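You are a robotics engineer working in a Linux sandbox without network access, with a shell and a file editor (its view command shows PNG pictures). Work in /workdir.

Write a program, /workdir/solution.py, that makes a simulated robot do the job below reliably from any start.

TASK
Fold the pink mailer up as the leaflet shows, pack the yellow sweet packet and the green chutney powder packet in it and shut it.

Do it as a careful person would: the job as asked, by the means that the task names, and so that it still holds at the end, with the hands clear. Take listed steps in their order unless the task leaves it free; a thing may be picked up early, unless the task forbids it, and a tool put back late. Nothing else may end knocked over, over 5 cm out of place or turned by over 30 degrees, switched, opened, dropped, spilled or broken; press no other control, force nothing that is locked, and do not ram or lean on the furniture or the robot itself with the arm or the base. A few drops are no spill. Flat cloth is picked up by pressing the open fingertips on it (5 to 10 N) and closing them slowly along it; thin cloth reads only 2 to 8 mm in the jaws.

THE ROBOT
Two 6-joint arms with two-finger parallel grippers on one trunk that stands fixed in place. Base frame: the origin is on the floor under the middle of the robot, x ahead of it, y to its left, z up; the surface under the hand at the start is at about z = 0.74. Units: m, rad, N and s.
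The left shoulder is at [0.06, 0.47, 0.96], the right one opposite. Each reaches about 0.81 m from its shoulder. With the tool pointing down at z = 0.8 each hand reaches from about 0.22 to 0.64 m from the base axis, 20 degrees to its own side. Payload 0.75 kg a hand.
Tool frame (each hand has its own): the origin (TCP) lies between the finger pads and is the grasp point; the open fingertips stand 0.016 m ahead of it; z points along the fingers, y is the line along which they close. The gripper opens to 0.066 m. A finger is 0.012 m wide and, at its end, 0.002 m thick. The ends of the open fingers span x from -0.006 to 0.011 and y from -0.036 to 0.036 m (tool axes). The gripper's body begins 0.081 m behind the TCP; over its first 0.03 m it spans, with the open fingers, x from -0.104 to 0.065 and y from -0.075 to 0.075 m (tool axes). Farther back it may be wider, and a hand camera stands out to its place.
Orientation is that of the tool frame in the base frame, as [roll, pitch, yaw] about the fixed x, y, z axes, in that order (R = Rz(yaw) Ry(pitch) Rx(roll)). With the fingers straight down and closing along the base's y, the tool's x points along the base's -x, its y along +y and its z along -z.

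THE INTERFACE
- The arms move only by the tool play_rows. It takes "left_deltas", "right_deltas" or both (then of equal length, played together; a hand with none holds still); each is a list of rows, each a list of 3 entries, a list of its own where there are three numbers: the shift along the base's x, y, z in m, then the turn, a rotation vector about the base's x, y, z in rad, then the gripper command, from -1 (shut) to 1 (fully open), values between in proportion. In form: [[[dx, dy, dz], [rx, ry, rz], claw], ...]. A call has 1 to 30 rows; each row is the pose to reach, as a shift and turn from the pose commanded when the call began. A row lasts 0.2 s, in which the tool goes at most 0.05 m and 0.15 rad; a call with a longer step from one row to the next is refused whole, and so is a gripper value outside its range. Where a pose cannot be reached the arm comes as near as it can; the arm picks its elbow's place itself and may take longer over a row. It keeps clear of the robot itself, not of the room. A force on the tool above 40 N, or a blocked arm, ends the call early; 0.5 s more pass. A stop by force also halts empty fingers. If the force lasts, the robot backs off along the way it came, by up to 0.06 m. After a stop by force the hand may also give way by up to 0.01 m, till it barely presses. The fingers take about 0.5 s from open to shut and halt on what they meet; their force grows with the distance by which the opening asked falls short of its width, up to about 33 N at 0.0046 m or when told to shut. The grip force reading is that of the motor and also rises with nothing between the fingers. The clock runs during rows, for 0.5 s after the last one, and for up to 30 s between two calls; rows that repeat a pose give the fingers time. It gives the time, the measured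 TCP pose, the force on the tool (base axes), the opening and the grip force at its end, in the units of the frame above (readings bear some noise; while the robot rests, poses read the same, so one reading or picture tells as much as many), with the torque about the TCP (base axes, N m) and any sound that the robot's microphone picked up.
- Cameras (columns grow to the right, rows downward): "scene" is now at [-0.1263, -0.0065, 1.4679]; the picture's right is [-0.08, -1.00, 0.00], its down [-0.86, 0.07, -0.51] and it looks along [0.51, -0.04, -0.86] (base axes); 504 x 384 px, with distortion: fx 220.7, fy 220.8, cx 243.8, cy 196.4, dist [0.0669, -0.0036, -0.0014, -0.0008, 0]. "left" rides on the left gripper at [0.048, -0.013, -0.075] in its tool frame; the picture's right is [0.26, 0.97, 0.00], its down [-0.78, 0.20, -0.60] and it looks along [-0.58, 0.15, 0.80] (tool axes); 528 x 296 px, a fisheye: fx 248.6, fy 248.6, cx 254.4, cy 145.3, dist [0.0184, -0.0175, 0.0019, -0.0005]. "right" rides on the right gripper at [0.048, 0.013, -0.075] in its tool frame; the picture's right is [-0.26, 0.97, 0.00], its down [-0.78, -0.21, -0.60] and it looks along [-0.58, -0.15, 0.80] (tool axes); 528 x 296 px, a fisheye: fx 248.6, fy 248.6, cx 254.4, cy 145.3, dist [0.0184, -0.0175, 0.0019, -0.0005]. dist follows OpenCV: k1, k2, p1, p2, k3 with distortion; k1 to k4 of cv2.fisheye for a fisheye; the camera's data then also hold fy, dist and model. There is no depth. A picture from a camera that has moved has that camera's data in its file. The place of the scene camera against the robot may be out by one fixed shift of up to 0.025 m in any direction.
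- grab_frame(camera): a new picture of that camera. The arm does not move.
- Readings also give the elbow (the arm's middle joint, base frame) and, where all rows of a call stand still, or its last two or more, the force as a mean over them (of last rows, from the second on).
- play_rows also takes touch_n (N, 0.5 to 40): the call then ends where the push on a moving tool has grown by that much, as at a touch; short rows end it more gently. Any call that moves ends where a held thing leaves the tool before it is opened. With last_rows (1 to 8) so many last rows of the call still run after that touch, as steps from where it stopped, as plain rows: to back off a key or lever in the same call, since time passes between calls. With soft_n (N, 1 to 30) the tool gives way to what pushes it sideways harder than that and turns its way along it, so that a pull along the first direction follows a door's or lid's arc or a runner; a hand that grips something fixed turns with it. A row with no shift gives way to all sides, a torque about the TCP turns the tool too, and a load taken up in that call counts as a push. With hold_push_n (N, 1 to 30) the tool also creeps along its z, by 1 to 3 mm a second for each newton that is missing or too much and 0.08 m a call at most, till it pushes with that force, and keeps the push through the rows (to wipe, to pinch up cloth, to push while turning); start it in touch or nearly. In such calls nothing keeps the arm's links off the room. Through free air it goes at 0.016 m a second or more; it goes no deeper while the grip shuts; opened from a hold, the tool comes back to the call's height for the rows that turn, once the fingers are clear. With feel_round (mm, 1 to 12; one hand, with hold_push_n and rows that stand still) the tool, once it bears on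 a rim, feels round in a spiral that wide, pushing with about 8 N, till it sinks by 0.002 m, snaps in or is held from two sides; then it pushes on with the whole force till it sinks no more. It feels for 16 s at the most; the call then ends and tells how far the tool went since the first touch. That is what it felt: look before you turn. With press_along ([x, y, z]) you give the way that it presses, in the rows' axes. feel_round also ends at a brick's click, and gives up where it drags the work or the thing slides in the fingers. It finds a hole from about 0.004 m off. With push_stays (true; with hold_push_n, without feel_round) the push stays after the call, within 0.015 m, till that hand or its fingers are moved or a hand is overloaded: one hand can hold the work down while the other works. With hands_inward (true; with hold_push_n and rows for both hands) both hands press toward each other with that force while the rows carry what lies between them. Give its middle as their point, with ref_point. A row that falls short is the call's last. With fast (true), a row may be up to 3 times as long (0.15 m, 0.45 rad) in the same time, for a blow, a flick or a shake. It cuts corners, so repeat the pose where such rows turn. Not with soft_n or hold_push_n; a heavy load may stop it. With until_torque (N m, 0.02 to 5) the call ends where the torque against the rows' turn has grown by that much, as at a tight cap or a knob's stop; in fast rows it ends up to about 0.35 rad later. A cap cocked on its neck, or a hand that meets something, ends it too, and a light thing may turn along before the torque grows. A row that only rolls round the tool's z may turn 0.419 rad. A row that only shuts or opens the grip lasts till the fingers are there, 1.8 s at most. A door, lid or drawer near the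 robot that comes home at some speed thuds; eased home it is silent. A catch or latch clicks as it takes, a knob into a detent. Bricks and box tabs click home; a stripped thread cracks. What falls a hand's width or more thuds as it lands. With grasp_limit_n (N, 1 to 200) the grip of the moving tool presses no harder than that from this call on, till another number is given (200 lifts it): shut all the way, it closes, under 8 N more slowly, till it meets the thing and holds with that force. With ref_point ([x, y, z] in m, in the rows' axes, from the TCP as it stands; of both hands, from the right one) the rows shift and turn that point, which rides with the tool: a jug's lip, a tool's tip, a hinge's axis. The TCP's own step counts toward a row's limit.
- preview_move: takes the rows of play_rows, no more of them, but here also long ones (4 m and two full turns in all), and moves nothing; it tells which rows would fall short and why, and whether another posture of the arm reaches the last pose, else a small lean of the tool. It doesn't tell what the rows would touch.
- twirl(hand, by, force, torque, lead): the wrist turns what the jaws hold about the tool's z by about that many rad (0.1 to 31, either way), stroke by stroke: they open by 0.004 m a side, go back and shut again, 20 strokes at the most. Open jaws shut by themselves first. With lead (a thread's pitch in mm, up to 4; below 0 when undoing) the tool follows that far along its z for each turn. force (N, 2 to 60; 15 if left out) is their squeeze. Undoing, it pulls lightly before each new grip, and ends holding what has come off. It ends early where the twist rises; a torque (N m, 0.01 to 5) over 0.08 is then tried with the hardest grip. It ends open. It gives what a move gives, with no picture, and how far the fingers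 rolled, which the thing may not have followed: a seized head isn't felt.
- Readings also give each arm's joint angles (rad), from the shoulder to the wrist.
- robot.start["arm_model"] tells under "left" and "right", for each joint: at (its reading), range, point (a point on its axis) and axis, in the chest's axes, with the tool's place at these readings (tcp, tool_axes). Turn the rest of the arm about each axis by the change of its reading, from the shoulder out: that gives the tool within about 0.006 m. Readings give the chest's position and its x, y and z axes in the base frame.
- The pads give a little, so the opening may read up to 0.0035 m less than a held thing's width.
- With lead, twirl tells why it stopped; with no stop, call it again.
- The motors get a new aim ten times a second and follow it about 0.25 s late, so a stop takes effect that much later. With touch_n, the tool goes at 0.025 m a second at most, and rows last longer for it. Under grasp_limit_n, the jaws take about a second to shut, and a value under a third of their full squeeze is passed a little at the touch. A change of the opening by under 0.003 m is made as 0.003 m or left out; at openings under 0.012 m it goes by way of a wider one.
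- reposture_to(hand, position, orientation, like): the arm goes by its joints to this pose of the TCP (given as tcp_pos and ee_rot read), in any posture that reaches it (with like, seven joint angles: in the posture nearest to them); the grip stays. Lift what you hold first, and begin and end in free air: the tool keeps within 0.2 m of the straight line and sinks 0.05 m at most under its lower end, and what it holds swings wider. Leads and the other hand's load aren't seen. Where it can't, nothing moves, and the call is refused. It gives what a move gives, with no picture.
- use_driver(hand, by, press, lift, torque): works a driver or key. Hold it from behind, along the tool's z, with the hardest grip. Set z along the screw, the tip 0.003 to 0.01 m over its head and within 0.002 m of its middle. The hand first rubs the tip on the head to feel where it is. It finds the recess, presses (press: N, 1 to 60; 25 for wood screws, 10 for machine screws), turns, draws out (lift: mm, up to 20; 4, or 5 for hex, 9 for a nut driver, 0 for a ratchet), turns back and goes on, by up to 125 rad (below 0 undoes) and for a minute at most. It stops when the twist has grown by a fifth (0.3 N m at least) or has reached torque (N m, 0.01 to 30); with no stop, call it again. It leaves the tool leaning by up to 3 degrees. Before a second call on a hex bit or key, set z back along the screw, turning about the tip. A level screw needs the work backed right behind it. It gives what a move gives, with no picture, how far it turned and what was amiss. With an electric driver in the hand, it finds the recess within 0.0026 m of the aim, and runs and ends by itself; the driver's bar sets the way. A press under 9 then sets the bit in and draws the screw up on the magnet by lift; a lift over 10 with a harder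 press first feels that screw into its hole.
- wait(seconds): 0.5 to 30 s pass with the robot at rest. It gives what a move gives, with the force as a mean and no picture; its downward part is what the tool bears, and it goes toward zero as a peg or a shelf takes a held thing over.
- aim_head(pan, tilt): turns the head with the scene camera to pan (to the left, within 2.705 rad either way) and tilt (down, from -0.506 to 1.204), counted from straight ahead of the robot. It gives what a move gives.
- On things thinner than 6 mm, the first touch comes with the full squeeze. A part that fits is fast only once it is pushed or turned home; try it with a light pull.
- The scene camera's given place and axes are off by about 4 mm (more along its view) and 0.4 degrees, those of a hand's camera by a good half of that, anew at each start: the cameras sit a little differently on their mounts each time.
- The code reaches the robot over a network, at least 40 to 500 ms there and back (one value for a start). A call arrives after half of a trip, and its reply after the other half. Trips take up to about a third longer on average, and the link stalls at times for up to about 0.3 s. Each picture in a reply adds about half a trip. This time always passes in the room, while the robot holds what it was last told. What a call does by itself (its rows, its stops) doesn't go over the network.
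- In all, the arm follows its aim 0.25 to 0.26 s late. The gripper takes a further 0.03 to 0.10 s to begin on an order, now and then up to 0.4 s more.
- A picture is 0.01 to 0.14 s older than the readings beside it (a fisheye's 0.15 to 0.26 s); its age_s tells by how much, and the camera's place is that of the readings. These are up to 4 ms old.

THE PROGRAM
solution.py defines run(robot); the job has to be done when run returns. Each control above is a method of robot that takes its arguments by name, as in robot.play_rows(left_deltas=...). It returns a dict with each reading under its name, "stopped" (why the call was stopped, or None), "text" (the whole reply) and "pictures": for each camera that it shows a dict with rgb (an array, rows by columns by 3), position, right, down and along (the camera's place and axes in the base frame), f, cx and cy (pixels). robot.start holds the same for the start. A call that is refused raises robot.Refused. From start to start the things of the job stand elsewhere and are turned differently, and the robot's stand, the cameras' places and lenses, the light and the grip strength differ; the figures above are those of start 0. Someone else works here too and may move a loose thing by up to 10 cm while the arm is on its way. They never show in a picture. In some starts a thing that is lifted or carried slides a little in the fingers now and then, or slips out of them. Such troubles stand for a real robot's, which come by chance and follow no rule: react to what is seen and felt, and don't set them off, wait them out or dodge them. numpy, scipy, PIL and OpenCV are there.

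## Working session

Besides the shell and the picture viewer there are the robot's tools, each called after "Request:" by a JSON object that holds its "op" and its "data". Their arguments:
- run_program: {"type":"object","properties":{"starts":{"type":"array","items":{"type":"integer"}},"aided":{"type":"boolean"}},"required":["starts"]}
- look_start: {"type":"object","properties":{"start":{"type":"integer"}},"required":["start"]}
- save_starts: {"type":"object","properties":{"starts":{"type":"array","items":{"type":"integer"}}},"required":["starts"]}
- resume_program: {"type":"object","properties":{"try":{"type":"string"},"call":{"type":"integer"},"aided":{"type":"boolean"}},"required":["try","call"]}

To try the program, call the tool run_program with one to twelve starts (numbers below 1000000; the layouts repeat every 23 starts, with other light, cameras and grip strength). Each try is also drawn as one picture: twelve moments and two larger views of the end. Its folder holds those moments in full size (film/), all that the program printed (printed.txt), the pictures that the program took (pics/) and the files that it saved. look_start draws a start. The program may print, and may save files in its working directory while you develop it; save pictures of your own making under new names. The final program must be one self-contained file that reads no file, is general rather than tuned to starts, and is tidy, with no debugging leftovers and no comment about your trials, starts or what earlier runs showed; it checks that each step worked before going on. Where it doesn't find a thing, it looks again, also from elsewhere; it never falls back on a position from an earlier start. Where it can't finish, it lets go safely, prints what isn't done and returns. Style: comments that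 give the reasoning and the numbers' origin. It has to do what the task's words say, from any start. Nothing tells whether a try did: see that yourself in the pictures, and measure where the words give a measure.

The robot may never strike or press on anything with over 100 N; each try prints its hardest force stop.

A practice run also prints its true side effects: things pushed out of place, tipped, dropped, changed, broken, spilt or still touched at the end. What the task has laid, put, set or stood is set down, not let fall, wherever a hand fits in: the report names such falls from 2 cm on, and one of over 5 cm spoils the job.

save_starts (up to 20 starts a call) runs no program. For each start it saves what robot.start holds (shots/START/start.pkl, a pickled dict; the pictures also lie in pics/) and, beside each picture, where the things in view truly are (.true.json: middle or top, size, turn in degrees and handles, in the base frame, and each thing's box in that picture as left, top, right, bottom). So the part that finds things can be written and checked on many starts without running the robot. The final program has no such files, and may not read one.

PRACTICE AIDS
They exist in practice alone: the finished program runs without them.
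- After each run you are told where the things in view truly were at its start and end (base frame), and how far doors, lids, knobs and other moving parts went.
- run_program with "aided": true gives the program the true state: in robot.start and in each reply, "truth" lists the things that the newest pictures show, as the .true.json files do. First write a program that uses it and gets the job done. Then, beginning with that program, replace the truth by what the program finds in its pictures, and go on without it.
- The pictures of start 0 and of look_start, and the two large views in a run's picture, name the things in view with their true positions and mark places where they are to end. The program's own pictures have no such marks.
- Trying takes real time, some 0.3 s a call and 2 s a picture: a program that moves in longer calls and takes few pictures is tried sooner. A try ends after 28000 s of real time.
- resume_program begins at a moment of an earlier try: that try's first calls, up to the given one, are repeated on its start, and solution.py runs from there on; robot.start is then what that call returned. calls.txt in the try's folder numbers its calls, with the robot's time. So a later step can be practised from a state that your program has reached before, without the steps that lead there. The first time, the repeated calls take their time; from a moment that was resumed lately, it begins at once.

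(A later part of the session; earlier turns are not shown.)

Request:
{"op": "run_program", "data": {"starts": [89,90,91,92,93,94,95,96,97,98,99,118], "aided": false}}

```text
start 89: the program ran to its end; ended at 1027 s after 455 calls; force stops 0; side effects: none; picture: runs/090_start89/film.png
truly, at the start (base frame, m): pink mailer middle [0.344, -0.08, 0.741], turned -109.0 degrees; yellow sweet packet middle [0.494, 0.158, 0.751], turned 48.0 degrees; pink mailer inside top [0.347, -0.081, 0.743], turned -109.0 degrees; green chutney powder packet middle [0.499, -0.342, 0.749], turned -77.0 degrees; pink mailer left wall top middle [0.395, 0.069, 0.741], turned to 0.0 degrees (shut 90.0, open 0.0); pink mailer left front ear middle [0.298, 0.055, 0.741], turned to -0.0 degrees (shut 90.0, open 0.0); pink mailer left inner wall middle [0.406, 0.102, 0.741], turned to 0.0 degrees (shut 90.0, open 0.0); pink mailer left outer wall middle [0.383, 0.036, 0.741], turned to -0.0 degrees (shut 90.0, open 0.0); pink mailer right wall top middle [0.293, -0.229, 0.741], turned to 0.0 degrees (shut 90.0, open 0.0); pink mailer right back ear middle [0.389, -0.214, 0.741], turned to 0.0 degrees (shut 90.0, open 0.0); pink mailer right outer wall middle [0.304, -0.196, 0.741], turned to -0.0 degrees (shut 90.0, open 0.0); pink mailer right inner wall middle [0.282, -0.261, 0.741], turned to 0.0 degrees (shut 90.0, open 0.0); pink mailer left back ear middle [0.462, -0.001, 0.741], turned to 0.0 degrees (shut 90.0, open 0.0); pink mailer right lid wing middle [0.476, -0.233, 0.741], turned to 0.0 degrees (shut 90.0, open 0.0); pink mailer front wall middle [0.261, -0.051, 0.741], turned to 0.0 degrees (shut 90.0, open 0.0); pink mailer right front ear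 middle [0.225, -0.158, 0.741], turned to -0.0 degrees (shut 90.0, open 0.0)
truly, at the end (base frame, m): pink mailer left wall top middle [0.392, 0.077, 0.805], turned to 89.9 degrees (shut 90.0, open 0.0); pink mailer right wall top middle [0.395, -0.099, 0.805], turned to 90.3 degrees (shut 90.0, open 0.0); pink mailer left outer wall middle [0.392, 0.08, 0.773], turned to 89.6 degrees (shut 90.0, open 0.0); pink mailer right outer wall middle [0.395, -0.102, 0.773], turned to 89.6 degrees (shut 90.0, open 0.0); pink mailer left inner wall middle [0.392, 0.073, 0.774], turned to 89.5 degrees (shut 90.0, open 0.0); pink mailer right inner wall middle [0.395, -0.095, 0.773], turned to 89.1 degrees (shut 90.0, open 0.0); pink mailer lid middle [0.393, -0.011, 0.802], turned to 91.2 degrees (shut 90.0, open 0.0); pink mailer front wall middle [0.336, -0.012, 0.773], turned to 89.2 degrees (shut 90.0, open 0.0); leaflet middle [0.76, -0.068, 0.873], turned -87.0 degrees
truly, parts that move: pink mailer left wall top turns from 90 (shut) to 0 (open) degrees: 0 at the start, -0.1 to 98.2 on the way, 89.9 at the end; pink mailer left front ear turns from 90 (shut) to 0 (open) degrees: -0 at the start, -53 to 153.5 on the way, 89.5 at the end; pink mailer left inner wall turns from 90 (shut) to 0 (open) degrees: 0 at the start, 0 to 108.3 on the way, 89.5 at the end; pink mailer left outer wall turns from 90 (shut) to 0 (open) degrees: -0 at the start, -0 to 90.6 on the way, 89.6 at the end; pink mailer right wall top turns from 90 (shut) to 0 (open) degrees: 0 at the start, 0 to 99.5 on the way, 90.3 at the end; pink mailer right back ear turns from 90 (shut) to 0 (open) degrees: 0 at the start, -54.4 to 151.1 on the way, 89.5 at the end; pink mailer right outer wall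 turns from 90 (shut) to 0 (open) degrees: -0 at the start, -4.3 to 90.6 on the way, 89.6 at the end; pink mailer right inner wall turns from 90 (shut) to 0 (open) degrees: 0 at the start, 0 to 108.9 on the way, 89.1 at the end
The mailer is folded, packed and shut.

start 90: the program ran to its end; ended at 990 s after 450 calls; force stops 0; side effects: none; picture: runs/090_start90/film.png
truly, at the start (base frame, m): pink mailer middle [0.316, -0.042, 0.741], turned -107.0 degrees; yellow sweet packet middle [0.407, 0.278, 0.751], turned 99.0 degrees; pink mailer inside top [0.32, -0.043, 0.743], turned -107.0 degrees; green chutney powder packet middle [0.38, -0.278, 0.749], turned -154.0 degrees; pink mailer left wall top middle [0.361, 0.109, 0.741], turned to 0.0 degrees (shut 90.0, open 0.0); pink mailer left outer wall middle [0.351, 0.075, 0.741], turned to -0.0 degrees (shut 90.0, open 0.0); pink mailer left inner wall middle [0.371, 0.142, 0.741], turned to 0.0 degrees (shut 90.0, open 0.0); pink mailer left front ear middle [0.266, 0.091, 0.741], turned to -0.0 degrees (shut 90.0, open 0.0); pink mailer left back ear middle [0.432, 0.041, 0.741], turned to 0.0 degrees (shut 90.0, open 0.0); pink mailer right outer wall middle [0.281, -0.159, 0.741], turned to -0.0 degrees (shut 90.0, open 0.0); pink mailer right back ear middle [0.367, -0.174, 0.741], turned to 0.0 degrees (shut 90.0, open 0.0); pink mailer right wall top middle [0.271, -0.193, 0.741], turned to 0.0 degrees (shut 90.0, open 0.0); pink mailer right inner wall middle [0.261, -0.225, 0.741], turned to 0.0 degrees (shut 90.0, open 0.0); pink mailer front wall middle [0.232, -0.017, 0.741], turned to 0.0 degrees (shut 90.0, open 0.0); pink mailer right front ear middle [0.201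, -0.125, 0.741], turned to -0.0 degrees (shut 90.0, open 0.0); pink mailer back wall middle [0.401, -0.067, 0.741], turned to -0.0 degrees (shut 90.0, open 0.0)
truly, at the end (base frame, m): pink mailer right wall top middle [0.388, -0.095, 0.805], turned to 88.7 degrees (shut 90.0, open 0.0); pink mailer left wall top middle [0.394, 0.081, 0.805], turned to 90.0 degrees (shut 90.0, open 0.0); pink mailer right outer wall middle [0.388, -0.098, 0.773], turned to 89.6 degrees (shut 90.0, open 0.0); pink mailer right inner wall middle [0.388, -0.091, 0.774], turned to 90.6 degrees (shut 90.0, open 0.0); pink mailer left outer wall middle [0.394, 0.084, 0.773], turned to 89.6 degrees (shut 90.0, open 0.0); pink mailer left inner wall middle [0.394, 0.077, 0.774], turned to 89.3 degrees (shut 90.0, open 0.0); pink mailer lid middle [0.391, -0.007, 0.802], turned to 91.2 degrees (shut 90.0, open 0.0); pink mailer front wall middle [0.334, -0.005, 0.773], turned to 89.2 degrees (shut 90.0, open 0.0); leaflet middle [0.701, -0.06, 0.873], turned -90.0 degrees
truly, parts that move: pink mailer left wall top turns from 90 (shut) to 0 (open) degrees: 0 at the start, 0 to 99.6 on the way, 90 at the end; pink mailer left outer wall turns from 90 (shut) to 0 (open) degrees: -0 at the start, -0.1 to 90.5 on the way, 89.6 at the end; pink mailer left inner wall turns from 90 (shut) to 0 (open) degrees: 0 at the start, 0 to 108.8 on the way, 89.3 at the end; pink mailer left front ear turns from 90 (shut) to 0 (open) degrees: -0 at the start, -63.1 to 152.3 on the way, 89.5 at the end; pink mailer left back ear turns from 90 (shut) to 0 (open) degrees: 0 at the start, -51.4 to 149.6 on the way, 89.5 at the end; pink mailer right outer wall turns from 90 (shut) to 0 (open) degrees: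 -0 at the start, -0.1 to 90.6 on the way, 89.6 at the end; pink mailer right back ear turns from 90 (shut) to 0 (open) degrees: 0 at the start, -53.4 to 150.8 on the way, 89.5 at the end; pink mailer right wall top turns from 90 (shut) to 0 (open) degrees: 0 at the start, 0 to 99.3 on the way, 88.7 at the end
The mailer is folded, packed and shut.

start 91: the program ran to its end; ended at 1054 s after 453 calls; force stops 0; side effects: none; picture: runs/090_start91/film.png
truly, at the start (base frame, m): pink mailer middle [0.355, 0.099, 0.741], turned -109.0 degrees; yellow sweet packet middle [0.519, 0.298, 0.751], turned 54.0 degrees; pink mailer inside top [0.359, 0.098, 0.743], turned -109.0 degrees; green chutney powder packet middle [0.558, -0.181, 0.749], turned 109.0 degrees; pink mailer left outer wall middle [0.394, 0.215, 0.741], turned to -0.0 degrees (shut 90.0, open 0.0); pink mailer left wall top middle [0.405, 0.248, 0.741], turned to 0.0 degrees (shut 90.0, open 0.0); pink mailer left inner wall middle [0.416, 0.28, 0.741], turned to 0.0 degrees (shut 90.0, open 0.0); pink mailer left front ear middle [0.309, 0.233, 0.741], turned to -0.0 degrees (shut 90.0, open 0.0); pink mailer left back ear middle [0.473, 0.178, 0.741], turned to 0.0 degrees (shut 90.0, open 0.0); pink mailer front wall middle [0.272, 0.127, 0.741], turned to 0.0 degrees (shut 90.0, open 0.0); pink mailer back wall middle [0.439, 0.071, 0.741], turned to -0.0 degrees (shut 90.0, open 0.0); pink mailer left lid wing middle [0.553, 0.14, 0.741], turned to 0.0 degrees (shut 90.0, open 0.0); pink mailer lid middle [0.52, 0.043, 0.741], turned to -0.0 degrees (shut 90.0, open 0.0); pink mailer right outer wall middle [0.316, -0.017, 0.741], turned to -0.0 degrees (shut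 90.0, open 0.0); pink mailer right front ear middle [0.237, 0.02, 0.741], turned to -0.0 degrees (shut 90.0, open 0.0); pink mailer right back ear middle [0.401, -0.035, 0.741], turned to 0.0 degrees (shut 90.0, open 0.0)
truly, at the end (base frame, m): pink mailer right wall top middle [0.394, -0.091, 0.805], turned to 90.4 degrees (shut 90.0, open 0.0); pink mailer left wall top middle [0.392, 0.084, 0.805], turned to 90.3 degrees (shut 90.0, open 0.0); pink mailer right outer wall middle [0.394, -0.094, 0.773], turned to 89.6 degrees (shut 90.0, open 0.0); pink mailer left outer wall middle [0.392, 0.088, 0.773], turned to 89.6 degrees (shut 90.0, open 0.0); pink mailer right inner wall middle [0.394, -0.087, 0.773], turned to 89.0 degrees (shut 90.0, open 0.0); pink mailer left inner wall middle [0.392, 0.08, 0.773], turned to 89.1 degrees (shut 90.0, open 0.0); pink mailer lid middle [0.393, -0.003, 0.802], turned to 91.2 degrees (shut 90.0, open 0.0); pink mailer front wall middle [0.336, -0.004, 0.773], turned to 89.2 degrees (shut 90.0, open 0.0); leaflet middle [0.801, 0.053, 0.873], turned -91.0 degrees
truly, parts that move: pink mailer left outer wall turns from 90 (shut) to 0 (open) degrees: -0 at the start, -0 to 90.5 on the way, 89.6 at the end; pink mailer left wall top turns from 90 (shut) to 0 (open) degrees: 0 at the start, 0 to 98.3 on the way, 90.3 at the end; pink mailer left inner wall turns from 90 (shut) to 0 (open) degrees: 0 at the start, -0.1 to 108.7 on the way, 89.1 at the end; pink mailer left front ear turns from 90 (shut) to 0 (open) degrees: -0 at the start, -55.3 to 152.8 on the way, 89.5 at the end; pink mailer left back ear turns from 90 (shut) to 0 (open) degrees: 0 at the start, -51.6 to 149.8 on the way, 89.5 at the end; pink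 mailer front wall turns from 90 (shut) to 0 (open) degrees: 0 at the start, 0 to 154.1 on the way, 89.2 at the end; pink mailer back wall turns from 90 (shut) to 0 (open) degrees: -0 at the start, -0 to 154.6 on the way, 91.2 at the end; pink mailer left lid wing turns from 90 (shut) to 0 (open) degrees: 0 at the start, 0 to 92.3 on the way, 89 at the end
The mailer is folded, packed and shut.

start 92: the program ran to its end; ended at 935 s after 458 calls; force stops 0; side effects: none; picture: runs/090_start92/film.png
truly, at the start (base frame, m): pink mailer middle [0.264, 0.007, 0.741], turned -75.0 degrees; yellow sweet packet middle [0.51, 0.197, 0.751], turned 143.0 degrees; pink mailer inside top [0.268, 0.008, 0.743], turned -75.0 degrees; green chutney powder packet middle [0.473, -0.266, 0.749], turned -167.0 degrees; pink mailer left back ear middle [0.318, 0.138, 0.741], turned to 0.0 degrees (shut 90.0, open 0.0); pink mailer left lid wing middle [0.406, 0.152, 0.741], turned to 0.0 degrees (shut 90.0, open 0.0); pink mailer left outer wall middle [0.232, 0.126, 0.741], turned to -0.0 degrees (shut 90.0, open 0.0); pink mailer back wall middle [0.349, 0.03, 0.741], turned to -0.0 degrees (shut 90.0, open 0.0); pink mailer left wall top middle [0.223, 0.159, 0.741], turned to 0.0 degrees (shut 90.0, open 0.0); pink mailer lid middle [0.432, 0.053, 0.741], turned to -0.0 degrees (shut 90.0, open 0.0); pink mailer left inner wall middle [0.214, 0.192, 0.741], turned to 0.0 degrees (shut 90.0, open 0.0); pink mailer right wall top middle [0.305, -0.145, 0.741], turned to 0.0 degrees (shut 90.0, open 0.0); pink mailer right outer wall middle [0.296, -0.111, 0.741], turned to -0.0 degrees (shut 90.0, open 0.0); pink mailer right inner wall middle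 [0.314, -0.178, 0.741], turned to 0.0 degrees (shut 90.0, open 0.0); pink mailer right back ear middle [0.377, -0.079, 0.741], turned to 0.0 degrees (shut 90.0, open 0.0); pink mailer right front ear middle [0.21, -0.124, 0.741], turned to -0.0 degrees (shut 90.0, open 0.0)
truly, at the end (base frame, m): pink mailer right wall top middle [0.394, -0.09, 0.805], turned to 89.5 degrees (shut 90.0, open 0.0); pink mailer left wall top middle [0.39, 0.085, 0.805], turned to 90.2 degrees (shut 90.0, open 0.0); pink mailer right outer wall middle [0.394, -0.093, 0.773], turned to 89.6 degrees (shut 90.0, open 0.0); pink mailer left outer wall middle [0.39, 0.089, 0.773], turned to 89.6 degrees (shut 90.0, open 0.0); pink mailer right inner wall middle [0.394, -0.086, 0.774], turned to 89.8 degrees (shut 90.0, open 0.0); pink mailer left inner wall middle [0.39, 0.081, 0.774], turned to 89.2 degrees (shut 90.0, open 0.0); pink mailer lid middle [0.392, -0.002, 0.802], turned to 91.2 degrees (shut 90.0, open 0.0); pink mailer front wall middle [0.335, -0.004, 0.773], turned to 89.2 degrees (shut 90.0, open 0.0); leaflet middle [0.704, -0.004, 0.873], turned -86.0 degrees
truly, parts that move: pink mailer left back ear turns from 90 (shut) to 0 (open) degrees: 0 at the start, -51.9 to 150.5 on the way, 89.5 at the end; pink mailer left lid wing turns from 90 (shut) to 0 (open) degrees: 0 at the start, 0 to 91.3 on the way, 89 at the end; pink mailer left outer wall turns from 90 (shut) to 0 (open) degrees: -0 at the start, -0.1 to 90.4 on the way, 89.6 at the end; pink mailer back wall turns from 90 (shut) to 0 (open) degrees: -0 at the start, -0 to 154.6 on the way, 91.2 at the end; pink mailer left wall top turns from 90 (shut) to 0 (open) degrees: 0 at the start, 0 to 98.4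 on the way, 90.2 at the end; pink mailer lid turns from 90 (shut) to 0 (open) degrees: -0 at the start, -0.9 to 91.2 on the way, 91.2 at the end; pink mailer left inner wall turns from 90 (shut) to 0 (open) degrees: 0 at the start, 0 to 107.8 on the way, 89.2 at the end; pink mailer right wall top turns from 90 (shut) to 0 (open) degrees: 0 at the start, 0 to 99.5 on the way, 89.5 at the end
The mailer is folded, packed and shut.

start 93: the program ran to its end; ended at 930 s after 464 calls; force stops 0; side effects: none; picture: runs/090_start93/film.png
truly, at the start (base frame, m): pink mailer middle [0.34, 0.027, 0.741], turned -68.0 degrees; yellow sweet packet middle [0.391, 0.265, 0.751], turned -25.0 degrees; pink mailer inside top [0.344, 0.028, 0.743], turned -68.0 degrees; green chutney powder packet middle [0.279, -0.272, 0.749], turned -178.0 degrees; pink mailer left outer wall middle [0.294, 0.14, 0.741], turned to -0.0 degrees (shut 90.0, open 0.0); pink mailer left back ear middle [0.378, 0.163, 0.741], turned to 0.0 degrees (shut 90.0, open 0.0); pink mailer left wall top middle [0.281, 0.173, 0.741], turned to 0.0 degrees (shut 90.0, open 0.0); pink mailer left inner wall middle [0.268, 0.204, 0.741], turned to 0.0 degrees (shut 90.0, open 0.0); pink mailer right front ear middle [0.302, -0.11, 0.741], turned to -0.0 degrees (shut 90.0, open 0.0); pink mailer back wall middle [0.422, 0.06, 0.741], turned to -0.0 degrees (shut 90.0, open 0.0); pink mailer left front ear middle [0.218, 0.099, 0.741], turned to -0.0 degrees (shut 90.0, open 0.0); pink mailer right outer wall middle [0.386, -0.087, 0.741], turned to -0.0 degrees (shut 90.0, open 0.0); pink mailer right wall top middle [0.399, -0.119, 0.741], turned to 0.0 degrees (shut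 90.0, open 0.0); pink mailer right inner wall middle [0.412, -0.151, 0.741], turned to 0.0 degrees (shut 90.0, open 0.0); pink mailer left lid wing middle [0.464, 0.187, 0.741], turned to 0.0 degrees (shut 90.0, open 0.0); pink mailer front wall middle [0.259, -0.006, 0.741], turned to 0.0 degrees (shut 90.0, open 0.0)
truly, at the end (base frame, m): pink mailer left wall top middle [0.388, 0.088, 0.805], turned to 90.2 degrees (shut 90.0, open 0.0); pink mailer right wall top middle [0.389, -0.088, 0.805], turned to 87.7 degrees (shut 90.0, open 0.0); pink mailer left outer wall middle [0.388, 0.091, 0.773], turned to 89.6 degrees (shut 90.0, open 0.0); pink mailer right outer wall middle [0.389, -0.091, 0.773], turned to 89.6 degrees (shut 90.0, open 0.0); pink mailer left inner wall middle [0.388, 0.084, 0.774], turned to 89.1 degrees (shut 90.0, open 0.0); pink mailer right inner wall middle [0.389, -0.084, 0.774], turned to 91.7 degrees (shut 90.0, open 0.0); pink mailer lid middle [0.389, 0.0, 0.802], turned to 91.2 degrees (shut 90.0, open 0.0); pink mailer front wall middle [0.332, 0.0, 0.773], turned to 89.2 degrees (shut 90.0, open 0.0); leaflet middle [0.754, 0.049, 0.873], turned -88.0 degrees
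truly, parts that move: pink mailer left outer wall turns from 90 (shut) to 0 (open) degrees: -0 at the start, -0 to 90.4 on the way, 89.6 at the end; pink mailer left back ear turns from 90 (shut) to 0 (open) degrees: 0 at the start, -52 to 153.8 on the way, 89.5 at the end; pink mailer left wall top turns from 90 (shut) to 0 (open) degrees: 0 at the start, -0.3 to 98.3 on the way, 90.2 at the end; pink mailer left inner wall turns from 90 (shut) to 0 (open) degrees: 0 at the start, 0 to 107.5 on the way, 89.1 at the end; pink mailer right front ear turns from 90 (shut) to 0 (open) degrees: -0 at the start, -55.4 to 155 on the way, 89.5 at the end; pink mailer back wall turns from 90 (shut) to 0 (open) degrees: -0 at the start, -0 to 154.8 on the way, 91.2 at the end; pink mailer left front ear turns from 90 (shut) to 0 (open) degrees: -0 at the start, -55.4 to 152.4 on the way, 89.5 at the end; pink mailer right outer wall turns from 90 (shut) to 0 (open) degrees: -0 at the start, -5.1 to 90.5 on the way, 89.6 at the end
The mailer is folded, packed and shut.

start 94: the program ran to its end; ended at 967 s after 467 calls; force stops 0; side effects: none; picture: runs/090_start94/film.png
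truly, at the start (base frame, m): pink mailer middle [0.318, 0.007, 0.741], turned -122.0 degrees; yellow sweet packet middle [0.423, 0.277, 0.751], turned 49.0 degrees; pink mailer inside top [0.321, 0.005, 0.743], turned -122.0 degrees; green chutney powder packet middle [0.418, -0.259, 0.749], turned 66.0 degrees; pink mailer right lid wing middle [0.412, -0.172, 0.741], turned to 0.0 degrees (shut 90.0, open 0.0); pink mailer right back ear middle [0.332, -0.134, 0.741], turned to 0.0 degrees (shut 90.0, open 0.0); pink mailer lid middle [0.466, -0.085, 0.741], turned to -0.0 degrees (shut 90.0, open 0.0); pink mailer back wall middle [0.393, -0.039, 0.741], turned to -0.0 degrees (shut 90.0, open 0.0); pink mailer right outer wall middle [0.253, -0.097, 0.741], turned to -0.0 degrees (shut 90.0, open 0.0); pink mailer right wall top middle [0.235, -0.127, 0.741], turned to 0.0 degrees (shut 90.0, open 0.0); pink mailer tuck flap middle [0.536, -0.129, 0.741], turned to -0.0 degrees (shut 90.0, open 0.0); pink mailer right inner wall middle [0.217, -0.156, 0.741], turned to 0.0 degrees (shut 90.0, open 0.0); pink mailer left front ear middle [0.304, 0.148, 0.741], turned to -0.0 degrees (shut 90.0, open 0.0); pink mailer left lid wing middle [0.521, 0.002, 0.741], turned to 0.0 degrees (shut 90.0, open 0.0); pink mailer left outer wall middle [0.383, 0.111, 0.741], turned to -0.0 degrees (shut 90.0, open 0.0); pink mailer left wall top middle [0.401, 0.141, 0.741], turned to 0.0 degrees (shut 90.0, open 0.0)
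truly, at the end (base frame, m): pink mailer left wall top middle [0.391, 0.086, 0.805], turned to 89.9 degrees (shut 90.0, open 0.0); pink mailer right wall top middle [0.394, -0.089, 0.805], turned to 88.0 degrees (shut 90.0, open 0.0); pink mailer left outer wall middle [0.39, 0.09, 0.773], turned to 89.6 degrees (shut 90.0, open 0.0); pink mailer right outer wall middle [0.394, -0.092, 0.773], turned to 89.6 degrees (shut 90.0, open 0.0); pink mailer left inner wall middle [0.391, 0.082, 0.774], turned to 89.5 degrees (shut 90.0, open 0.0); pink mailer right inner wall middle [0.393, -0.085, 0.774], turned to 91.3 degrees (shut 90.0, open 0.0); pink mailer lid middle [0.392, -0.001, 0.802], turned to 91.2 degrees (shut 90.0, open 0.0); pink mailer front wall middle [0.335, -0.002, 0.773], turned to 89.2 degrees (shut 90.0, open 0.0); leaflet middle [0.702, 0.035, 0.873], turned -90.0 degrees
truly, parts that move: pink mailer right lid wing turns from 90 (shut) to 0 (open) degrees: 0 at the start, 0 to 92.7 on the way, 89 at the end; pink mailer right back ear turns from 90 (shut) to 0 (open) degrees: 0 at the start, -53.6 to 149.5 on the way, 89.5 at the end; pink mailer lid turns from 90 (shut) to 0 (open) degrees: -0 at the start, -0.9 to 91.2 on the way, 91.2 at the end; pink mailer back wall turns from 90 (shut) to 0 (open) degrees: -0 at the start, -0 to 154.7 on the way, 91.2 at the end; pink mailer right outer wall turns from 90 (shut) to 0 (open) degrees: -0 at the start, -0.1 to 90.5 on the way, 89.6 at the end; pink mailer right wall top turns from 90 (shut) to 0 (open) degrees: 0 at the start, 0 to 99.3 on the way, 88 at the end; pink mailer tuck flap turns from 90 (shut) to 0 (open) degrees: -0 at the start, -0 to 125.3 on the way, 88.4 at the end; pink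 mailer right inner wall turns from 90 (shut) to 0 (open) degrees: 0 at the start, 0 to 108.8 on the way, 91.3 at the end
The mailer is folded, packed and shut.

start 95: the program ran to its end; ended at 1151 s after 481 calls; force stops 0; side effects: none; picture: runs/090_start95/film.png
truly, at the start (base frame, m): pink mailer middle [0.334, -0.015, 0.741], turned -90.0 degrees; yellow sweet packet middle [0.421, 0.314, 0.751], turned 158.0 degrees; pink mailer inside top [0.338, -0.015, 0.743], turned -90.0 degrees; green chutney powder packet middle [0.551, -0.204, 0.749], turned -39.0 degrees; pink mailer left inner wall middle [0.334, 0.177, 0.741], turned to 0.0 degrees (shut 90.0, open 0.0); pink mailer left wall top middle [0.334, 0.143, 0.741], turned to 0.0 degrees (shut 90.0, open 0.0); pink mailer left outer wall middle [0.334, 0.108, 0.741], turned to -0.0 degrees (shut 90.0, open 0.0); pink mailer left back ear middle [0.421, 0.098, 0.741], turned to 0.0 degrees (shut 90.0, open 0.0); pink mailer left lid wing middle [0.509, 0.088, 0.741], turned to 0.0 degrees (shut 90.0, open 0.0); pink mailer left front ear middle [0.248, 0.098, 0.741], turned to -0.0 degrees (shut 90.0, open 0.0); pink mailer back wall middle [0.423, -0.015, 0.741], turned to -0.0 degrees (shut 90.0, open 0.0); pink mailer lid middle [0.509, -0.015, 0.741], turned to -0.0 degrees (shut 90.0, open 0.0); pink mailer front wall middle [0.247, -0.015, 0.741], turned to 0.0 degrees (shut 90.0, open 0.0); pink mailer tuck flap middle [0.592, -0.015, 0.741], turned to -0.0 degrees (shut 90.0, open 0.0); leaflet middle [0.748, 0.076, 0.873], turned -91.0 degrees; pink mailer right back ear middle [0.421, -0.127, 0.741], turned to 0.0 degrees (shut 90.0, open 0.0)
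truly, at the end (base frame, m): pink mailer left wall top middle [0.382, 0.089, 0.805], turned to 89.4 degrees (shut 90.0, open 0.0); pink mailer right wall top middle [0.382, -0.087, 0.805], turned to 89.0 degrees (shut 90.0, open 0.0); pink mailer left outer wall middle [0.382, 0.092, 0.773], turned to 89.6 degrees (shut 90.0, open 0.0); pink mailer right outer wall middle [0.382, -0.09, 0.773], turned to 89.6 degrees (shut 90.0, open 0.0); pink mailer left inner wall middle [0.382, 0.085, 0.774], turned to 90.0 degrees (shut 90.0, open 0.0); pink mailer right inner wall middle [0.382, -0.083, 0.774], turned to 90.4 degrees (shut 90.0, open 0.0); pink mailer lid middle [0.382, 0.001, 0.802], turned to 91.2 degrees (shut 90.0, open 0.0); pink mailer front wall middle [0.325, 0.001, 0.773], turned to 89.2 degrees (shut 90.0, open 0.0); leaflet middle [0.748, 0.076, 0.873], turned -91.0 degrees
truly, parts that move: pink mailer left inner wall turns from 90 (shut) to 0 (open) degrees: 0 at the start, -0.1 to 108.5 on the way, 90 at the end; pink mailer left wall top turns from 90 (shut) to 0 (open) degrees: 0 at the start, 0 to 98.1 on the way, 89.4 at the end; pink mailer left outer wall turns from 90 (shut) to 0 (open) degrees: -0 at the start, -0 to 90.5 on the way, 89.6 at the end; pink mailer left back ear turns from 90 (shut) to 0 (open) degrees: 0 at the start, -51.2 to 154.6 on the way, 89.5 at the end; pink mailer left lid wing turns from 90 (shut) to 0 (open) degrees: 0 at the start, 0 to 92.8 on the way, 89 at the end; pink mailer left front ear turns from 90 (shut) to 0 (open) degrees: -0 at the start, -54.5 to 153.5 on the way, 89.5 at the end; pink mailer back wall turns from 90 (shut) to 0 (open) degrees: -0 at the start, -0 to 154.5 on the way, 91.2 at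 the end; pink mailer lid turns from 90 (shut) to 0 (open) degrees: -0 at the start, -0.7 to 91.2 on the way, 91.2 at the end
Trying to pack the right packet: stopped in row 11 (right hand): the held thing left the tool; the commanded pose is now the measured one.
The mailer is folded, packed and shut.

start 96: the program ran to its end; ended at 968 s after 455 calls; force stops 0; side effects: none; picture: runs/090_start96/film.png
truly, at the start (base frame, m): pink mailer middle [0.338, -0.066, 0.741], turned -79.0 degrees; yellow sweet packet middle [0.48, 0.184, 0.751], turned 83.0 degrees; pink mailer inside top [0.342, -0.065, 0.743], turned -79.0 degrees; green chutney powder packet middle [0.526, -0.288, 0.749], turned 75.0 degrees; pink mailer right outer wall middle [0.36, -0.186, 0.741], turned to -0.0 degrees (shut 90.0, open 0.0); pink mailer right wall top middle [0.367, -0.221, 0.741], turned to 0.0 degrees (shut 90.0, open 0.0); pink mailer right inner wall middle [0.373, -0.254, 0.741], turned to 0.0 degrees (shut 90.0, open 0.0); pink mailer right front ear middle [0.273, -0.192, 0.741], turned to -0.0 degrees (shut 90.0, open 0.0); pink mailer right back ear middle [0.444, -0.16, 0.741], turned to 0.0 degrees (shut 90.0, open 0.0); pink mailer left wall top middle [0.309, 0.089, 0.741], turned to 0.0 degrees (shut 90.0, open 0.0); pink mailer left inner wall middle [0.303, 0.123, 0.741], turned to 0.0 degrees (shut 90.0, open 0.0); pink mailer left outer wall middle [0.315, 0.055, 0.741], turned to -0.0 degrees (shut 90.0, open 0.0); pink mailer left back ear middle [0.402, 0.061, 0.741], turned to 0.0 degrees (shut 90.0, open 0.0); pink mailer left front ear middle [0.232, 0.029, 0.741], turned to -0.0 degrees (shut 90.0, open 0.0); pink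 mailer front wall middle [0.252, -0.082, 0.741], turned to 0.0 degrees (shut 90.0, open 0.0); pink mailer back wall middle [0.425, -0.05, 0.741], turned to -0.0 degrees (shut 90.0, open 0.0)
truly, at the end (base frame, m): pink mailer right wall top middle [0.392, -0.092, 0.805], turned to 87.8 degrees (shut 90.0, open 0.0); pink mailer left wall top middle [0.387, 0.084, 0.804], turned to 90.7 degrees (shut 90.0, open 0.0); pink mailer left outer wall middle [0.387, 0.087, 0.773], turned to 89.6 degrees (shut 90.0, open 0.0); pink mailer right outer wall middle [0.393, -0.095, 0.773], turned to 89.6 degrees (shut 90.0, open 0.0); pink mailer right inner wall middle [0.392, -0.088, 0.774], turned to 91.5 degrees (shut 90.0, open 0.0); pink mailer left inner wall middle [0.387, 0.08, 0.773], turned to 88.6 degrees (shut 90.0, open 0.0); pink mailer lid middle [0.39, -0.004, 0.802], turned to 91.2 degrees (shut 90.0, open 0.0); pink mailer front wall middle [0.333, -0.006, 0.773], turned to 89.2 degrees (shut 90.0, open 0.0); leaflet middle [0.765, 0.007, 0.873], turned -90.0 degrees
truly, parts that move: pink mailer right outer wall turns from 90 (shut) to 0 (open) degrees: -0 at the start, -4.4 to 92 on the way, 89.6 at the end; pink mailer right wall top turns from 90 (shut) to 0 (open) degrees: 0 at the start, 0 to 97.8 on the way, 87.8 at the end; pink mailer right inner wall turns from 90 (shut) to 0 (open) degrees: 0 at the start, 0 to 107.5 on the way, 91.5 at the end; pink mailer right front ear turns from 90 (shut) to 0 (open) degrees: -0 at the start, -60 to 155.5 on the way, 89.5 at the end; pink mailer right back ear turns from 90 (shut) to 0 (open) degrees: 0 at the start, -54 to 147.9 on the way, 89.5 at the end; pink mailer left wall top turns from 90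 (shut) to 0 (open) degrees: 0 at the start, -0.2 to 97.8 on the way, 90.7 at the end; pink mailer left inner wall turns from 90 (shut) to 0 (open) degrees: 0 at the start, 0 to 106.6 on the way, 88.6 at the end; pink mailer left outer wall turns from 90 (shut) to 0 (open) degrees: -0 at the start, -0 to 91.6 on the way, 89.6 at the end
The mailer is folded, packed and shut.

start 97: the program ran to its end; ended at 915 s after 448 calls; force stops 0; side effects: none; picture: runs/090_start97/film.png
truly, at the start (base frame, m): pink mailer middle [0.316, 0.008, 0.741], turned -90.0 degrees; yellow sweet packet middle [0.488, 0.173, 0.751], turned 1.0 degrees; pink mailer inside top [0.32, 0.008, 0.743], turned -90.0 degrees; green chutney powder packet middle [0.511, -0.198, 0.749], turned 23.0 degrees; pink mailer right outer wall middle [0.316, -0.114, 0.741], turned to -0.0 degrees (shut 90.0, open 0.0); pink mailer right wall top middle [0.316, -0.149, 0.741], turned to 0.0 degrees (shut 90.0, open 0.0); pink mailer right inner wall middle [0.316, -0.183, 0.741], turned to 0.0 degrees (shut 90.0, open 0.0); pink mailer right back ear middle [0.403, -0.104, 0.741], turned to 0.0 degrees (shut 90.0, open 0.0); pink mailer right front ear middle [0.229, -0.104, 0.741], turned to -0.0 degrees (shut 90.0, open 0.0); pink mailer back wall middle [0.404, 0.008, 0.741], turned to -0.0 degrees (shut 90.0, open 0.0); pink mailer left outer wall middle [0.316, 0.131, 0.741], turned to -0.0 degrees (shut 90.0, open 0.0); pink mailer left wall top middle [0.316, 0.166, 0.741], turned to 0.0 degrees (shut 90.0, open 0.0); pink mailer right lid wing middle [0.491, -0.094, 0.741], turned to 0.0 degrees (shut 90.0, open 0.0); pink mailer left inner wall middle [0.316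, 0.2, 0.741], turned to 0.0 degrees (shut 90.0, open 0.0); pink mailer front wall middle [0.228, 0.008, 0.741], turned to 0.0 degrees (shut 90.0, open 0.0); pink mailer left back ear middle [0.403, 0.121, 0.741], turned to 0.0 degrees (shut 90.0, open 0.0)
truly, at the end (base frame, m): pink mailer left wall top middle [0.389, 0.084, 0.805], turned to 89.9 degrees (shut 90.0, open 0.0); pink mailer right wall top middle [0.391, -0.091, 0.804], turned to 91.0 degrees (shut 90.0, open 0.0); pink mailer left outer wall middle [0.389, 0.087, 0.773], turned to 89.6 degrees (shut 90.0, open 0.0); pink mailer right outer wall middle [0.391, -0.095, 0.773], turned to 89.6 degrees (shut 90.0, open 0.0); pink mailer left inner wall middle [0.389, 0.08, 0.774], turned to 89.5 degrees (shut 90.0, open 0.0); pink mailer right inner wall middle [0.391, -0.087, 0.773], turned to 88.4 degrees (shut 90.0, open 0.0); pink mailer lid middle [0.39, -0.004, 0.802], turned to 91.2 degrees (shut 90.0, open 0.0); pink mailer front wall middle [0.333, -0.004, 0.773], turned to 89.2 degrees (shut 90.0, open 0.0); leaflet middle [0.747, -0.065, 0.873], turned -97.0 degrees
truly, parts that move: pink mailer right outer wall turns from 90 (shut) to 0 (open) degrees: -0 at the start, -4.3 to 90.5 on the way, 89.6 at the end; pink mailer right wall top turns from 90 (shut) to 0 (open) degrees: 0 at the start, 0 to 99.2 on the way, 91 at the end; pink mailer right inner wall turns from 90 (shut) to 0 (open) degrees: 0 at the start, 0 to 109 on the way, 88.4 at the end; pink mailer right back ear turns from 90 (shut) to 0 (open) degrees: 0 at the start, -53.6 to 149.8 on the way, 89.5 at the end; pink mailer right front ear turns from 90 (shut) to 0 (open) degrees: -0 at the start, -42.3 to 154.2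 on the way, 89.5 at the end; pink mailer back wall turns from 90 (shut) to 0 (open) degrees: -0 at the start, -0 to 154.6 on the way, 91.2 at the end; pink mailer left outer wall turns from 90 (shut) to 0 (open) degrees: -0 at the start, -0 to 90.5 on the way, 89.6 at the end; pink mailer left wall top turns from 90 (shut) to 0 (open) degrees: 0 at the start, -0.2 to 98.2 on the way, 89.9 at the end
The mailer is folded, packed and shut.

start 98: the program ran to its end; ended at 943 s after 452 calls; force stops 0; side effects: none; picture: runs/090_start98/film.png
truly, at the start (base frame, m): pink mailer middle [0.294, -0.01, 0.741], turned -118.0 degrees; yellow sweet packet middle [0.522, 0.22, 0.751], turned -86.0 degrees; pink mailer inside top [0.297, -0.012, 0.743], turned -118.0 degrees; green chutney powder packet middle [0.32, -0.263, 0.749], turned -11.0 degrees; pink mailer left front ear middle [0.269, 0.129, 0.741], turned to -0.0 degrees (shut 90.0, open 0.0); pink mailer right back ear middle [0.318, -0.15, 0.741], turned to 0.0 degrees (shut 90.0, open 0.0); pink mailer left outer wall middle [0.35, 0.098, 0.741], turned to -0.0 degrees (shut 90.0, open 0.0); pink mailer left wall top middle [0.366, 0.129, 0.741], turned to 0.0 degrees (shut 90.0, open 0.0); pink mailer right wall top middle [0.221, -0.15, 0.741], turned to 0.0 degrees (shut 90.0, open 0.0); pink mailer right outer wall middle [0.237, -0.119, 0.741], turned to -0.0 degrees (shut 90.0, open 0.0); pink mailer front wall middle [0.216, 0.03, 0.741], turned to 0.0 degrees (shut 90.0, open 0.0); pink mailer right lid wing middle [0.401, -0.182, 0.741], turned to 0.0 degrees (shut 90.0, open 0.0); pink mailer right inner wall middle [0.205, -0.18, 0.741], turned to 0.0 degrees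 (shut 90.0, open 0.0); pink mailer left inner wall middle [0.382, 0.159, 0.741], turned to 0.0 degrees (shut 90.0, open 0.0); pink mailer back wall middle [0.372, -0.051, 0.741], turned to -0.0 degrees (shut 90.0, open 0.0); pink mailer left back ear middle [0.422, 0.049, 0.741], turned to 0.0 degrees (shut 90.0, open 0.0)
truly, at the end (base frame, m): pink mailer left wall top middle [0.391, 0.087, 0.804], turned to 90.9 degrees (shut 90.0, open 0.0); pink mailer right wall top middle [0.394, -0.088, 0.805], turned to 89.1 degrees (shut 90.0, open 0.0); pink mailer left outer wall middle [0.391, 0.09, 0.773], turned to 89.6 degrees (shut 90.0, open 0.0); pink mailer right outer wall middle [0.394, -0.092, 0.773], turned to 89.6 degrees (shut 90.0, open 0.0); pink mailer left inner wall middle [0.391, 0.083, 0.773], turned to 88.5 degrees (shut 90.0, open 0.0); pink mailer right inner wall middle [0.394, -0.084, 0.774], turned to 90.3 degrees (shut 90.0, open 0.0); pink mailer lid middle [0.393, -0.001, 0.802], turned to 91.2 degrees (shut 90.0, open 0.0); pink mailer front wall middle [0.336, -0.001, 0.773], turned to 89.2 degrees (shut 90.0, open 0.0); leaflet middle [0.708, -0.018, 0.873], turned -91.0 degrees
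truly, parts that move: pink mailer left front ear turns from 90 (shut) to 0 (open) degrees: -0 at the start, -46.8 to 154.2 on the way, 89.5 at the end; pink mailer right back ear turns from 90 (shut) to 0 (open) degrees: 0 at the start, -53 to 149 on the way, 89.5 at the end; pink mailer left outer wall turns from 90 (shut) to 0 (open) degrees: -0 at the start, -0.1 to 90.6 on the way, 89.6 at the end; pink mailer left wall top turns from 90 (shut) to 0 (open) degrees: 0 at the start, 0 to 98.4 on the way, 90.9 at the end; pink mailer right wall top turns from 90 (shut) to 0 (open) degrees: 0 at the start, 0 to 99.5 on the way, 89.1 at the end; pink mailer right outer wall turns from 90 (shut) to 0 (open) degrees: -0 at the start, -0.1 to 90.5 on the way, 89.6 at the end; pink mailer front wall turns from 90 (shut) to 0 (open) degrees: 0 at the start, 0 to 151.9 on the way, 89.2 at the end; pink mailer right lid wing turns from 90 (shut) to 0 (open) degrees: 0 at the start, 0 to 92.6 on the way, 89 at the end
The mailer is folded, packed and shut.

start 99: the program ran to its end; ended at 1129 s after 470 calls; force stops 0; side effects: none; picture: runs/090_start99/film.png
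truly, at the start (base frame, m): pink mailer middle [0.377, -0.113, 0.741], turned -96.0 degrees; yellow sweet packet middle [0.333, 0.194, 0.751], turned 15.0 degrees; pink mailer inside top [0.381, -0.114, 0.743], turned -96.0 degrees; green chutney powder packet middle [0.47, -0.326, 0.749], turned -63.0 degrees; pink mailer left inner wall middle [0.396, 0.078, 0.741], turned to 0.0 degrees (shut 90.0, open 0.0); pink mailer left wall top middle [0.393, 0.043, 0.741], turned to 0.0 degrees (shut 90.0, open 0.0); pink mailer left front ear middle [0.302, 0.007, 0.741], turned to -0.0 degrees (shut 90.0, open 0.0); pink mailer left outer wall middle [0.389, 0.009, 0.741], turned to -0.0 degrees (shut 90.0, open 0.0); pink mailer left back ear middle [0.475, -0.01, 0.741], turned to 0.0 degrees (shut 90.0, open 0.0); pink mailer right inner wall middle [0.359, -0.304, 0.741], turned to 0.0 degrees (shut 90.0, open 0.0); pink mailer right wall top middle [0.362, -0.27, 0.741], turned to 0.0 degrees (shut 90.0, open 0.0); pink mailer front wall middle [0.29, -0.105, 0.741], turned to 0.0 degrees (shut 90.0, open 0.0); pink mailer right back ear middle [0.453, -0.233, 0.741], turned to 0.0 degrees (shut 90.0, open 0.0); pink mailer right outer wall middle [0.366, -0.235, 0.741], turned to -0.0 degrees (shut 90.0, open 0.0); pink mailer right lid wing middle [0.542, -0.232, 0.741], turned to 0.0 degrees (shut 90.0, open 0.0); pink mailer back wall middle [0.465, -0.122, 0.741], turned to -0.0 degrees (shut 90.0, open 0.0)
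truly, at the end (base frame, m): pink mailer right wall top middle [0.389, -0.098, 0.804], turned to 90.5 degrees (shut 90.0, open 0.0); pink mailer left wall top middle [0.391, 0.078, 0.805], turned to 89.1 degrees (shut 90.0, open 0.0); pink mailer right outer wall middle [0.389, -0.101, 0.773], turned to 89.6 degrees (shut 90.0, open 0.0); pink mailer left outer wall middle [0.391, 0.081, 0.773], turned to 89.6 degrees (shut 90.0, open 0.0); pink mailer right inner wall middle [0.389, -0.094, 0.773], turned to 88.8 degrees (shut 90.0, open 0.0); pink mailer left inner wall middle [0.391, 0.074, 0.774], turned to 90.2 degrees (shut 90.0, open 0.0); pink mailer lid middle [0.39, -0.01, 0.802], turned to 91.2 degrees (shut 90.0, open 0.0); pink mailer front wall middle [0.333, -0.009, 0.773], turned to 89.2 degrees (shut 90.0, open 0.0); leaflet middle [0.81, -0.1, 0.873], turned -89.0 degrees
truly, parts that move: pink mailer left inner wall turns from 90 (shut) to 0 (open) degrees: 0 at the start, 0 to 108.8 on the way, 90.2 at the end; pink mailer left wall top turns from 90 (shut) to 0 (open) degrees: 0 at the start, 0 to 98.3 on the way, 89.1 at the end; pink mailer left front ear turns from 90 (shut) to 0 (open) degrees: -0 at the start, -45.6 to 154.1 on the way, 89.5 at the end; pink mailer left outer wall turns from 90 (shut) to 0 (open) degrees: -0 at the start, -0 to 90.5 on the way, 89.6 at the end; pink mailer left back ear turns from 90 (shut) to 0 (open) degrees: 0 at the start, -52.1 to 153.7 on the way, 89.5 at the end; pink mailer right inner wall turns from 90 (shut) to 0 (open) degrees: 0 at the start, 0 to 109.3 on the way, 88.8 at the end; pink mailer right wall top turns from 90 (shut) to 0 (open) degrees: 0 at the start, 0 to 99.2 on the way,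 90.5 at the end; pink mailer front wall turns from 90 (shut) to 0 (open) degrees: 0 at the start, 0 to 151.4 on the way, 89.2 at the end
Trying to make room: the yellow packet has gone.
The mailer is folded, packed and shut.

start 118: the program ran to its end; ended at 986 s after 462 calls; force stops 0; side effects: none; picture: runs/090_start118/film.png
truly, at the start (base frame, m): pink mailer middle [0.334, -0.015, 0.741], turned -90.0 degrees; yellow sweet packet middle [0.421, 0.314, 0.751], turned 158.0 degrees; pink mailer inside top [0.338, -0.015, 0.743], turned -90.0 degrees; green chutney powder packet middle [0.551, -0.204, 0.749], turned -39.0 degrees; pink mailer left inner wall middle [0.334, 0.177, 0.741], turned to 0.0 degrees (shut 90.0, open 0.0); pink mailer left wall top middle [0.334, 0.143, 0.741], turned to 0.0 degrees (shut 90.0, open 0.0); pink mailer left outer wall middle [0.334, 0.108, 0.741], turned to -0.0 degrees (shut 90.0, open 0.0); pink mailer left back ear middle [0.421, 0.098, 0.741], turned to 0.0 degrees (shut 90.0, open 0.0); pink mailer left front ear middle [0.248, 0.098, 0.741], turned to -0.0 degrees (shut 90.0, open 0.0); pink mailer left lid wing middle [0.509, 0.088, 0.741], turned to 0.0 degrees (shut 90.0, open 0.0); pink mailer back wall middle [0.423, -0.015, 0.741], turned to -0.0 degrees (shut 90.0, open 0.0); pink mailer front wall middle [0.247, -0.015, 0.741], turned to 0.0 degrees (shut 90.0, open 0.0); pink mailer lid middle [0.509, -0.015, 0.741], turned to -0.0 degrees (shut 90.0, open 0.0); pink mailer tuck flap middle [0.592, -0.015, 0.741], turned to -0.0 degrees (shut 90.0, open 0.0); pink mailer right back ear middle [0.421, -0.127, 0.741], turned to 0.0 degrees (shut 90.0, open 0.0); pink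 mailer right outer wall middle [0.334, -0.137, 0.741], turned to -0.0 degrees (shut 90.0, open 0.0)
truly, at the end (base frame, m): pink mailer left wall top middle [0.387, 0.089, 0.805], turned to 90.0 degrees (shut 90.0, open 0.0); pink mailer right wall top middle [0.387, -0.086, 0.805], turned to 89.2 degrees (shut 90.0, open 0.0); pink mailer left outer wall middle [0.387, 0.092, 0.773], turned to 89.6 degrees (shut 90.0, open 0.0); pink mailer right outer wall middle [0.387, -0.09, 0.773], turned to 89.6 degrees (shut 90.0, open 0.0); pink mailer left inner wall middle [0.387, 0.085, 0.774], turned to 89.4 degrees (shut 90.0, open 0.0); pink mailer right inner wall middle [0.387, -0.083, 0.774], turned to 90.2 degrees (shut 90.0, open 0.0); pink mailer lid middle [0.387, 0.001, 0.802], turned to 91.2 degrees (shut 90.0, open 0.0); pink mailer front wall middle [0.33, 0.001, 0.773], turned to 89.2 degrees (shut 90.0, open 0.0); leaflet middle [0.748, 0.076, 0.873], turned -91.0 degrees
truly, parts that move: pink mailer left inner wall turns from 90 (shut) to 0 (open) degrees: 0 at the start, 0 to 106.9 on the way, 89.4 at the end; pink mailer left wall top turns from 90 (shut) to 0 (open) degrees: 0 at the start, -0.3 to 98.3 on the way, 90 at the end; pink mailer left outer wall turns from 90 (shut) to 0 (open) degrees: -0 at the start, -0 to 90.5 on the way, 89.6 at the end; pink mailer left back ear turns from 90 (shut) to 0 (open) degrees: 0 at the start, -52.1 to 152.7 on the way, 89.5 at the end; pink mailer left front ear turns from 90 (shut) to 0 (open) degrees: -0 at the start, -61.1 to 151.2 on the way, 89.5 at the end; pink mailer left lid wing turns from 90 (shut) to 0 (open) degrees: 0 at the start, 0 to 92.2 on the way, 89 at the end; pink mailer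 back wall turns from 90 (shut) to 0 (open) degrees: -0 at the start, -0 to 154.7 on the way, 91.2 at the end; pink mailer front wall turns from 90 (shut) to 0 (open) degrees: 0 at the start, 0 to 155.7 on the way, 89.2 at the end
Trying to pack the left packet: the yellow packet has moved.
The mailer is folded, packed and shut.
```

```bash
cd /workdir; ls runs | tail -15; ls runs/090_start95 runs/090_start95/film; ls runs/090_start95/pics | tail -40; cat runs/090_start95/printed.txt | tail -30; wc solution.py; python -c "import ast;ast.parse(open('solution.py').read())"
```

```text
087_start108
088_start100
089_start108
090_start118
090_start89
090_start90
090_start91
090_start92
090_start93
090_start94
090_start95
090_start96
090_start97
090_start98
090_start99
runs/090_start95:
calls.txt
film
film.png
pics
printed.txt
solution.py

runs/090_start95/film:
00_0s.png
01_80s.png
02_160s.png
03_256s.png
04_390s.png
05_540s.png
06_716s.png
07_827s.png
08_892s.png
09_939s.png
10_1020s.png
11_1151s.png
440_scene.json
440_scene.png
443_right.json
443_right.png
445_right.json
445_right.png
457_right.json
457_right.png
459_right.json
459_right.png
465_scene.json
465_scene.png
467_right.json
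467_right.png
474_right.json
474_right.png
475_scene.json
475_scene.png
479_left.json
479_left.png
480_right.json
480_right.png
481_scene.json
481_scene.png
490_left.json
490_left.png
491_right.json
491_right.png
492_scene.json
492_scene.png
505_left.json
505_left.png
506_scene.json
506_scene.png
523_left.json
523_left.png
524_right.json
524_right.png
525_scene.json
525_scene.png
Trying to pack the right packet: stopped in row 11 (right hand): the held thing left the tool; the commanded pose is now the measured one.
The mailer is folded, packed and shut.
 1892 12526 92930 solution.py
```

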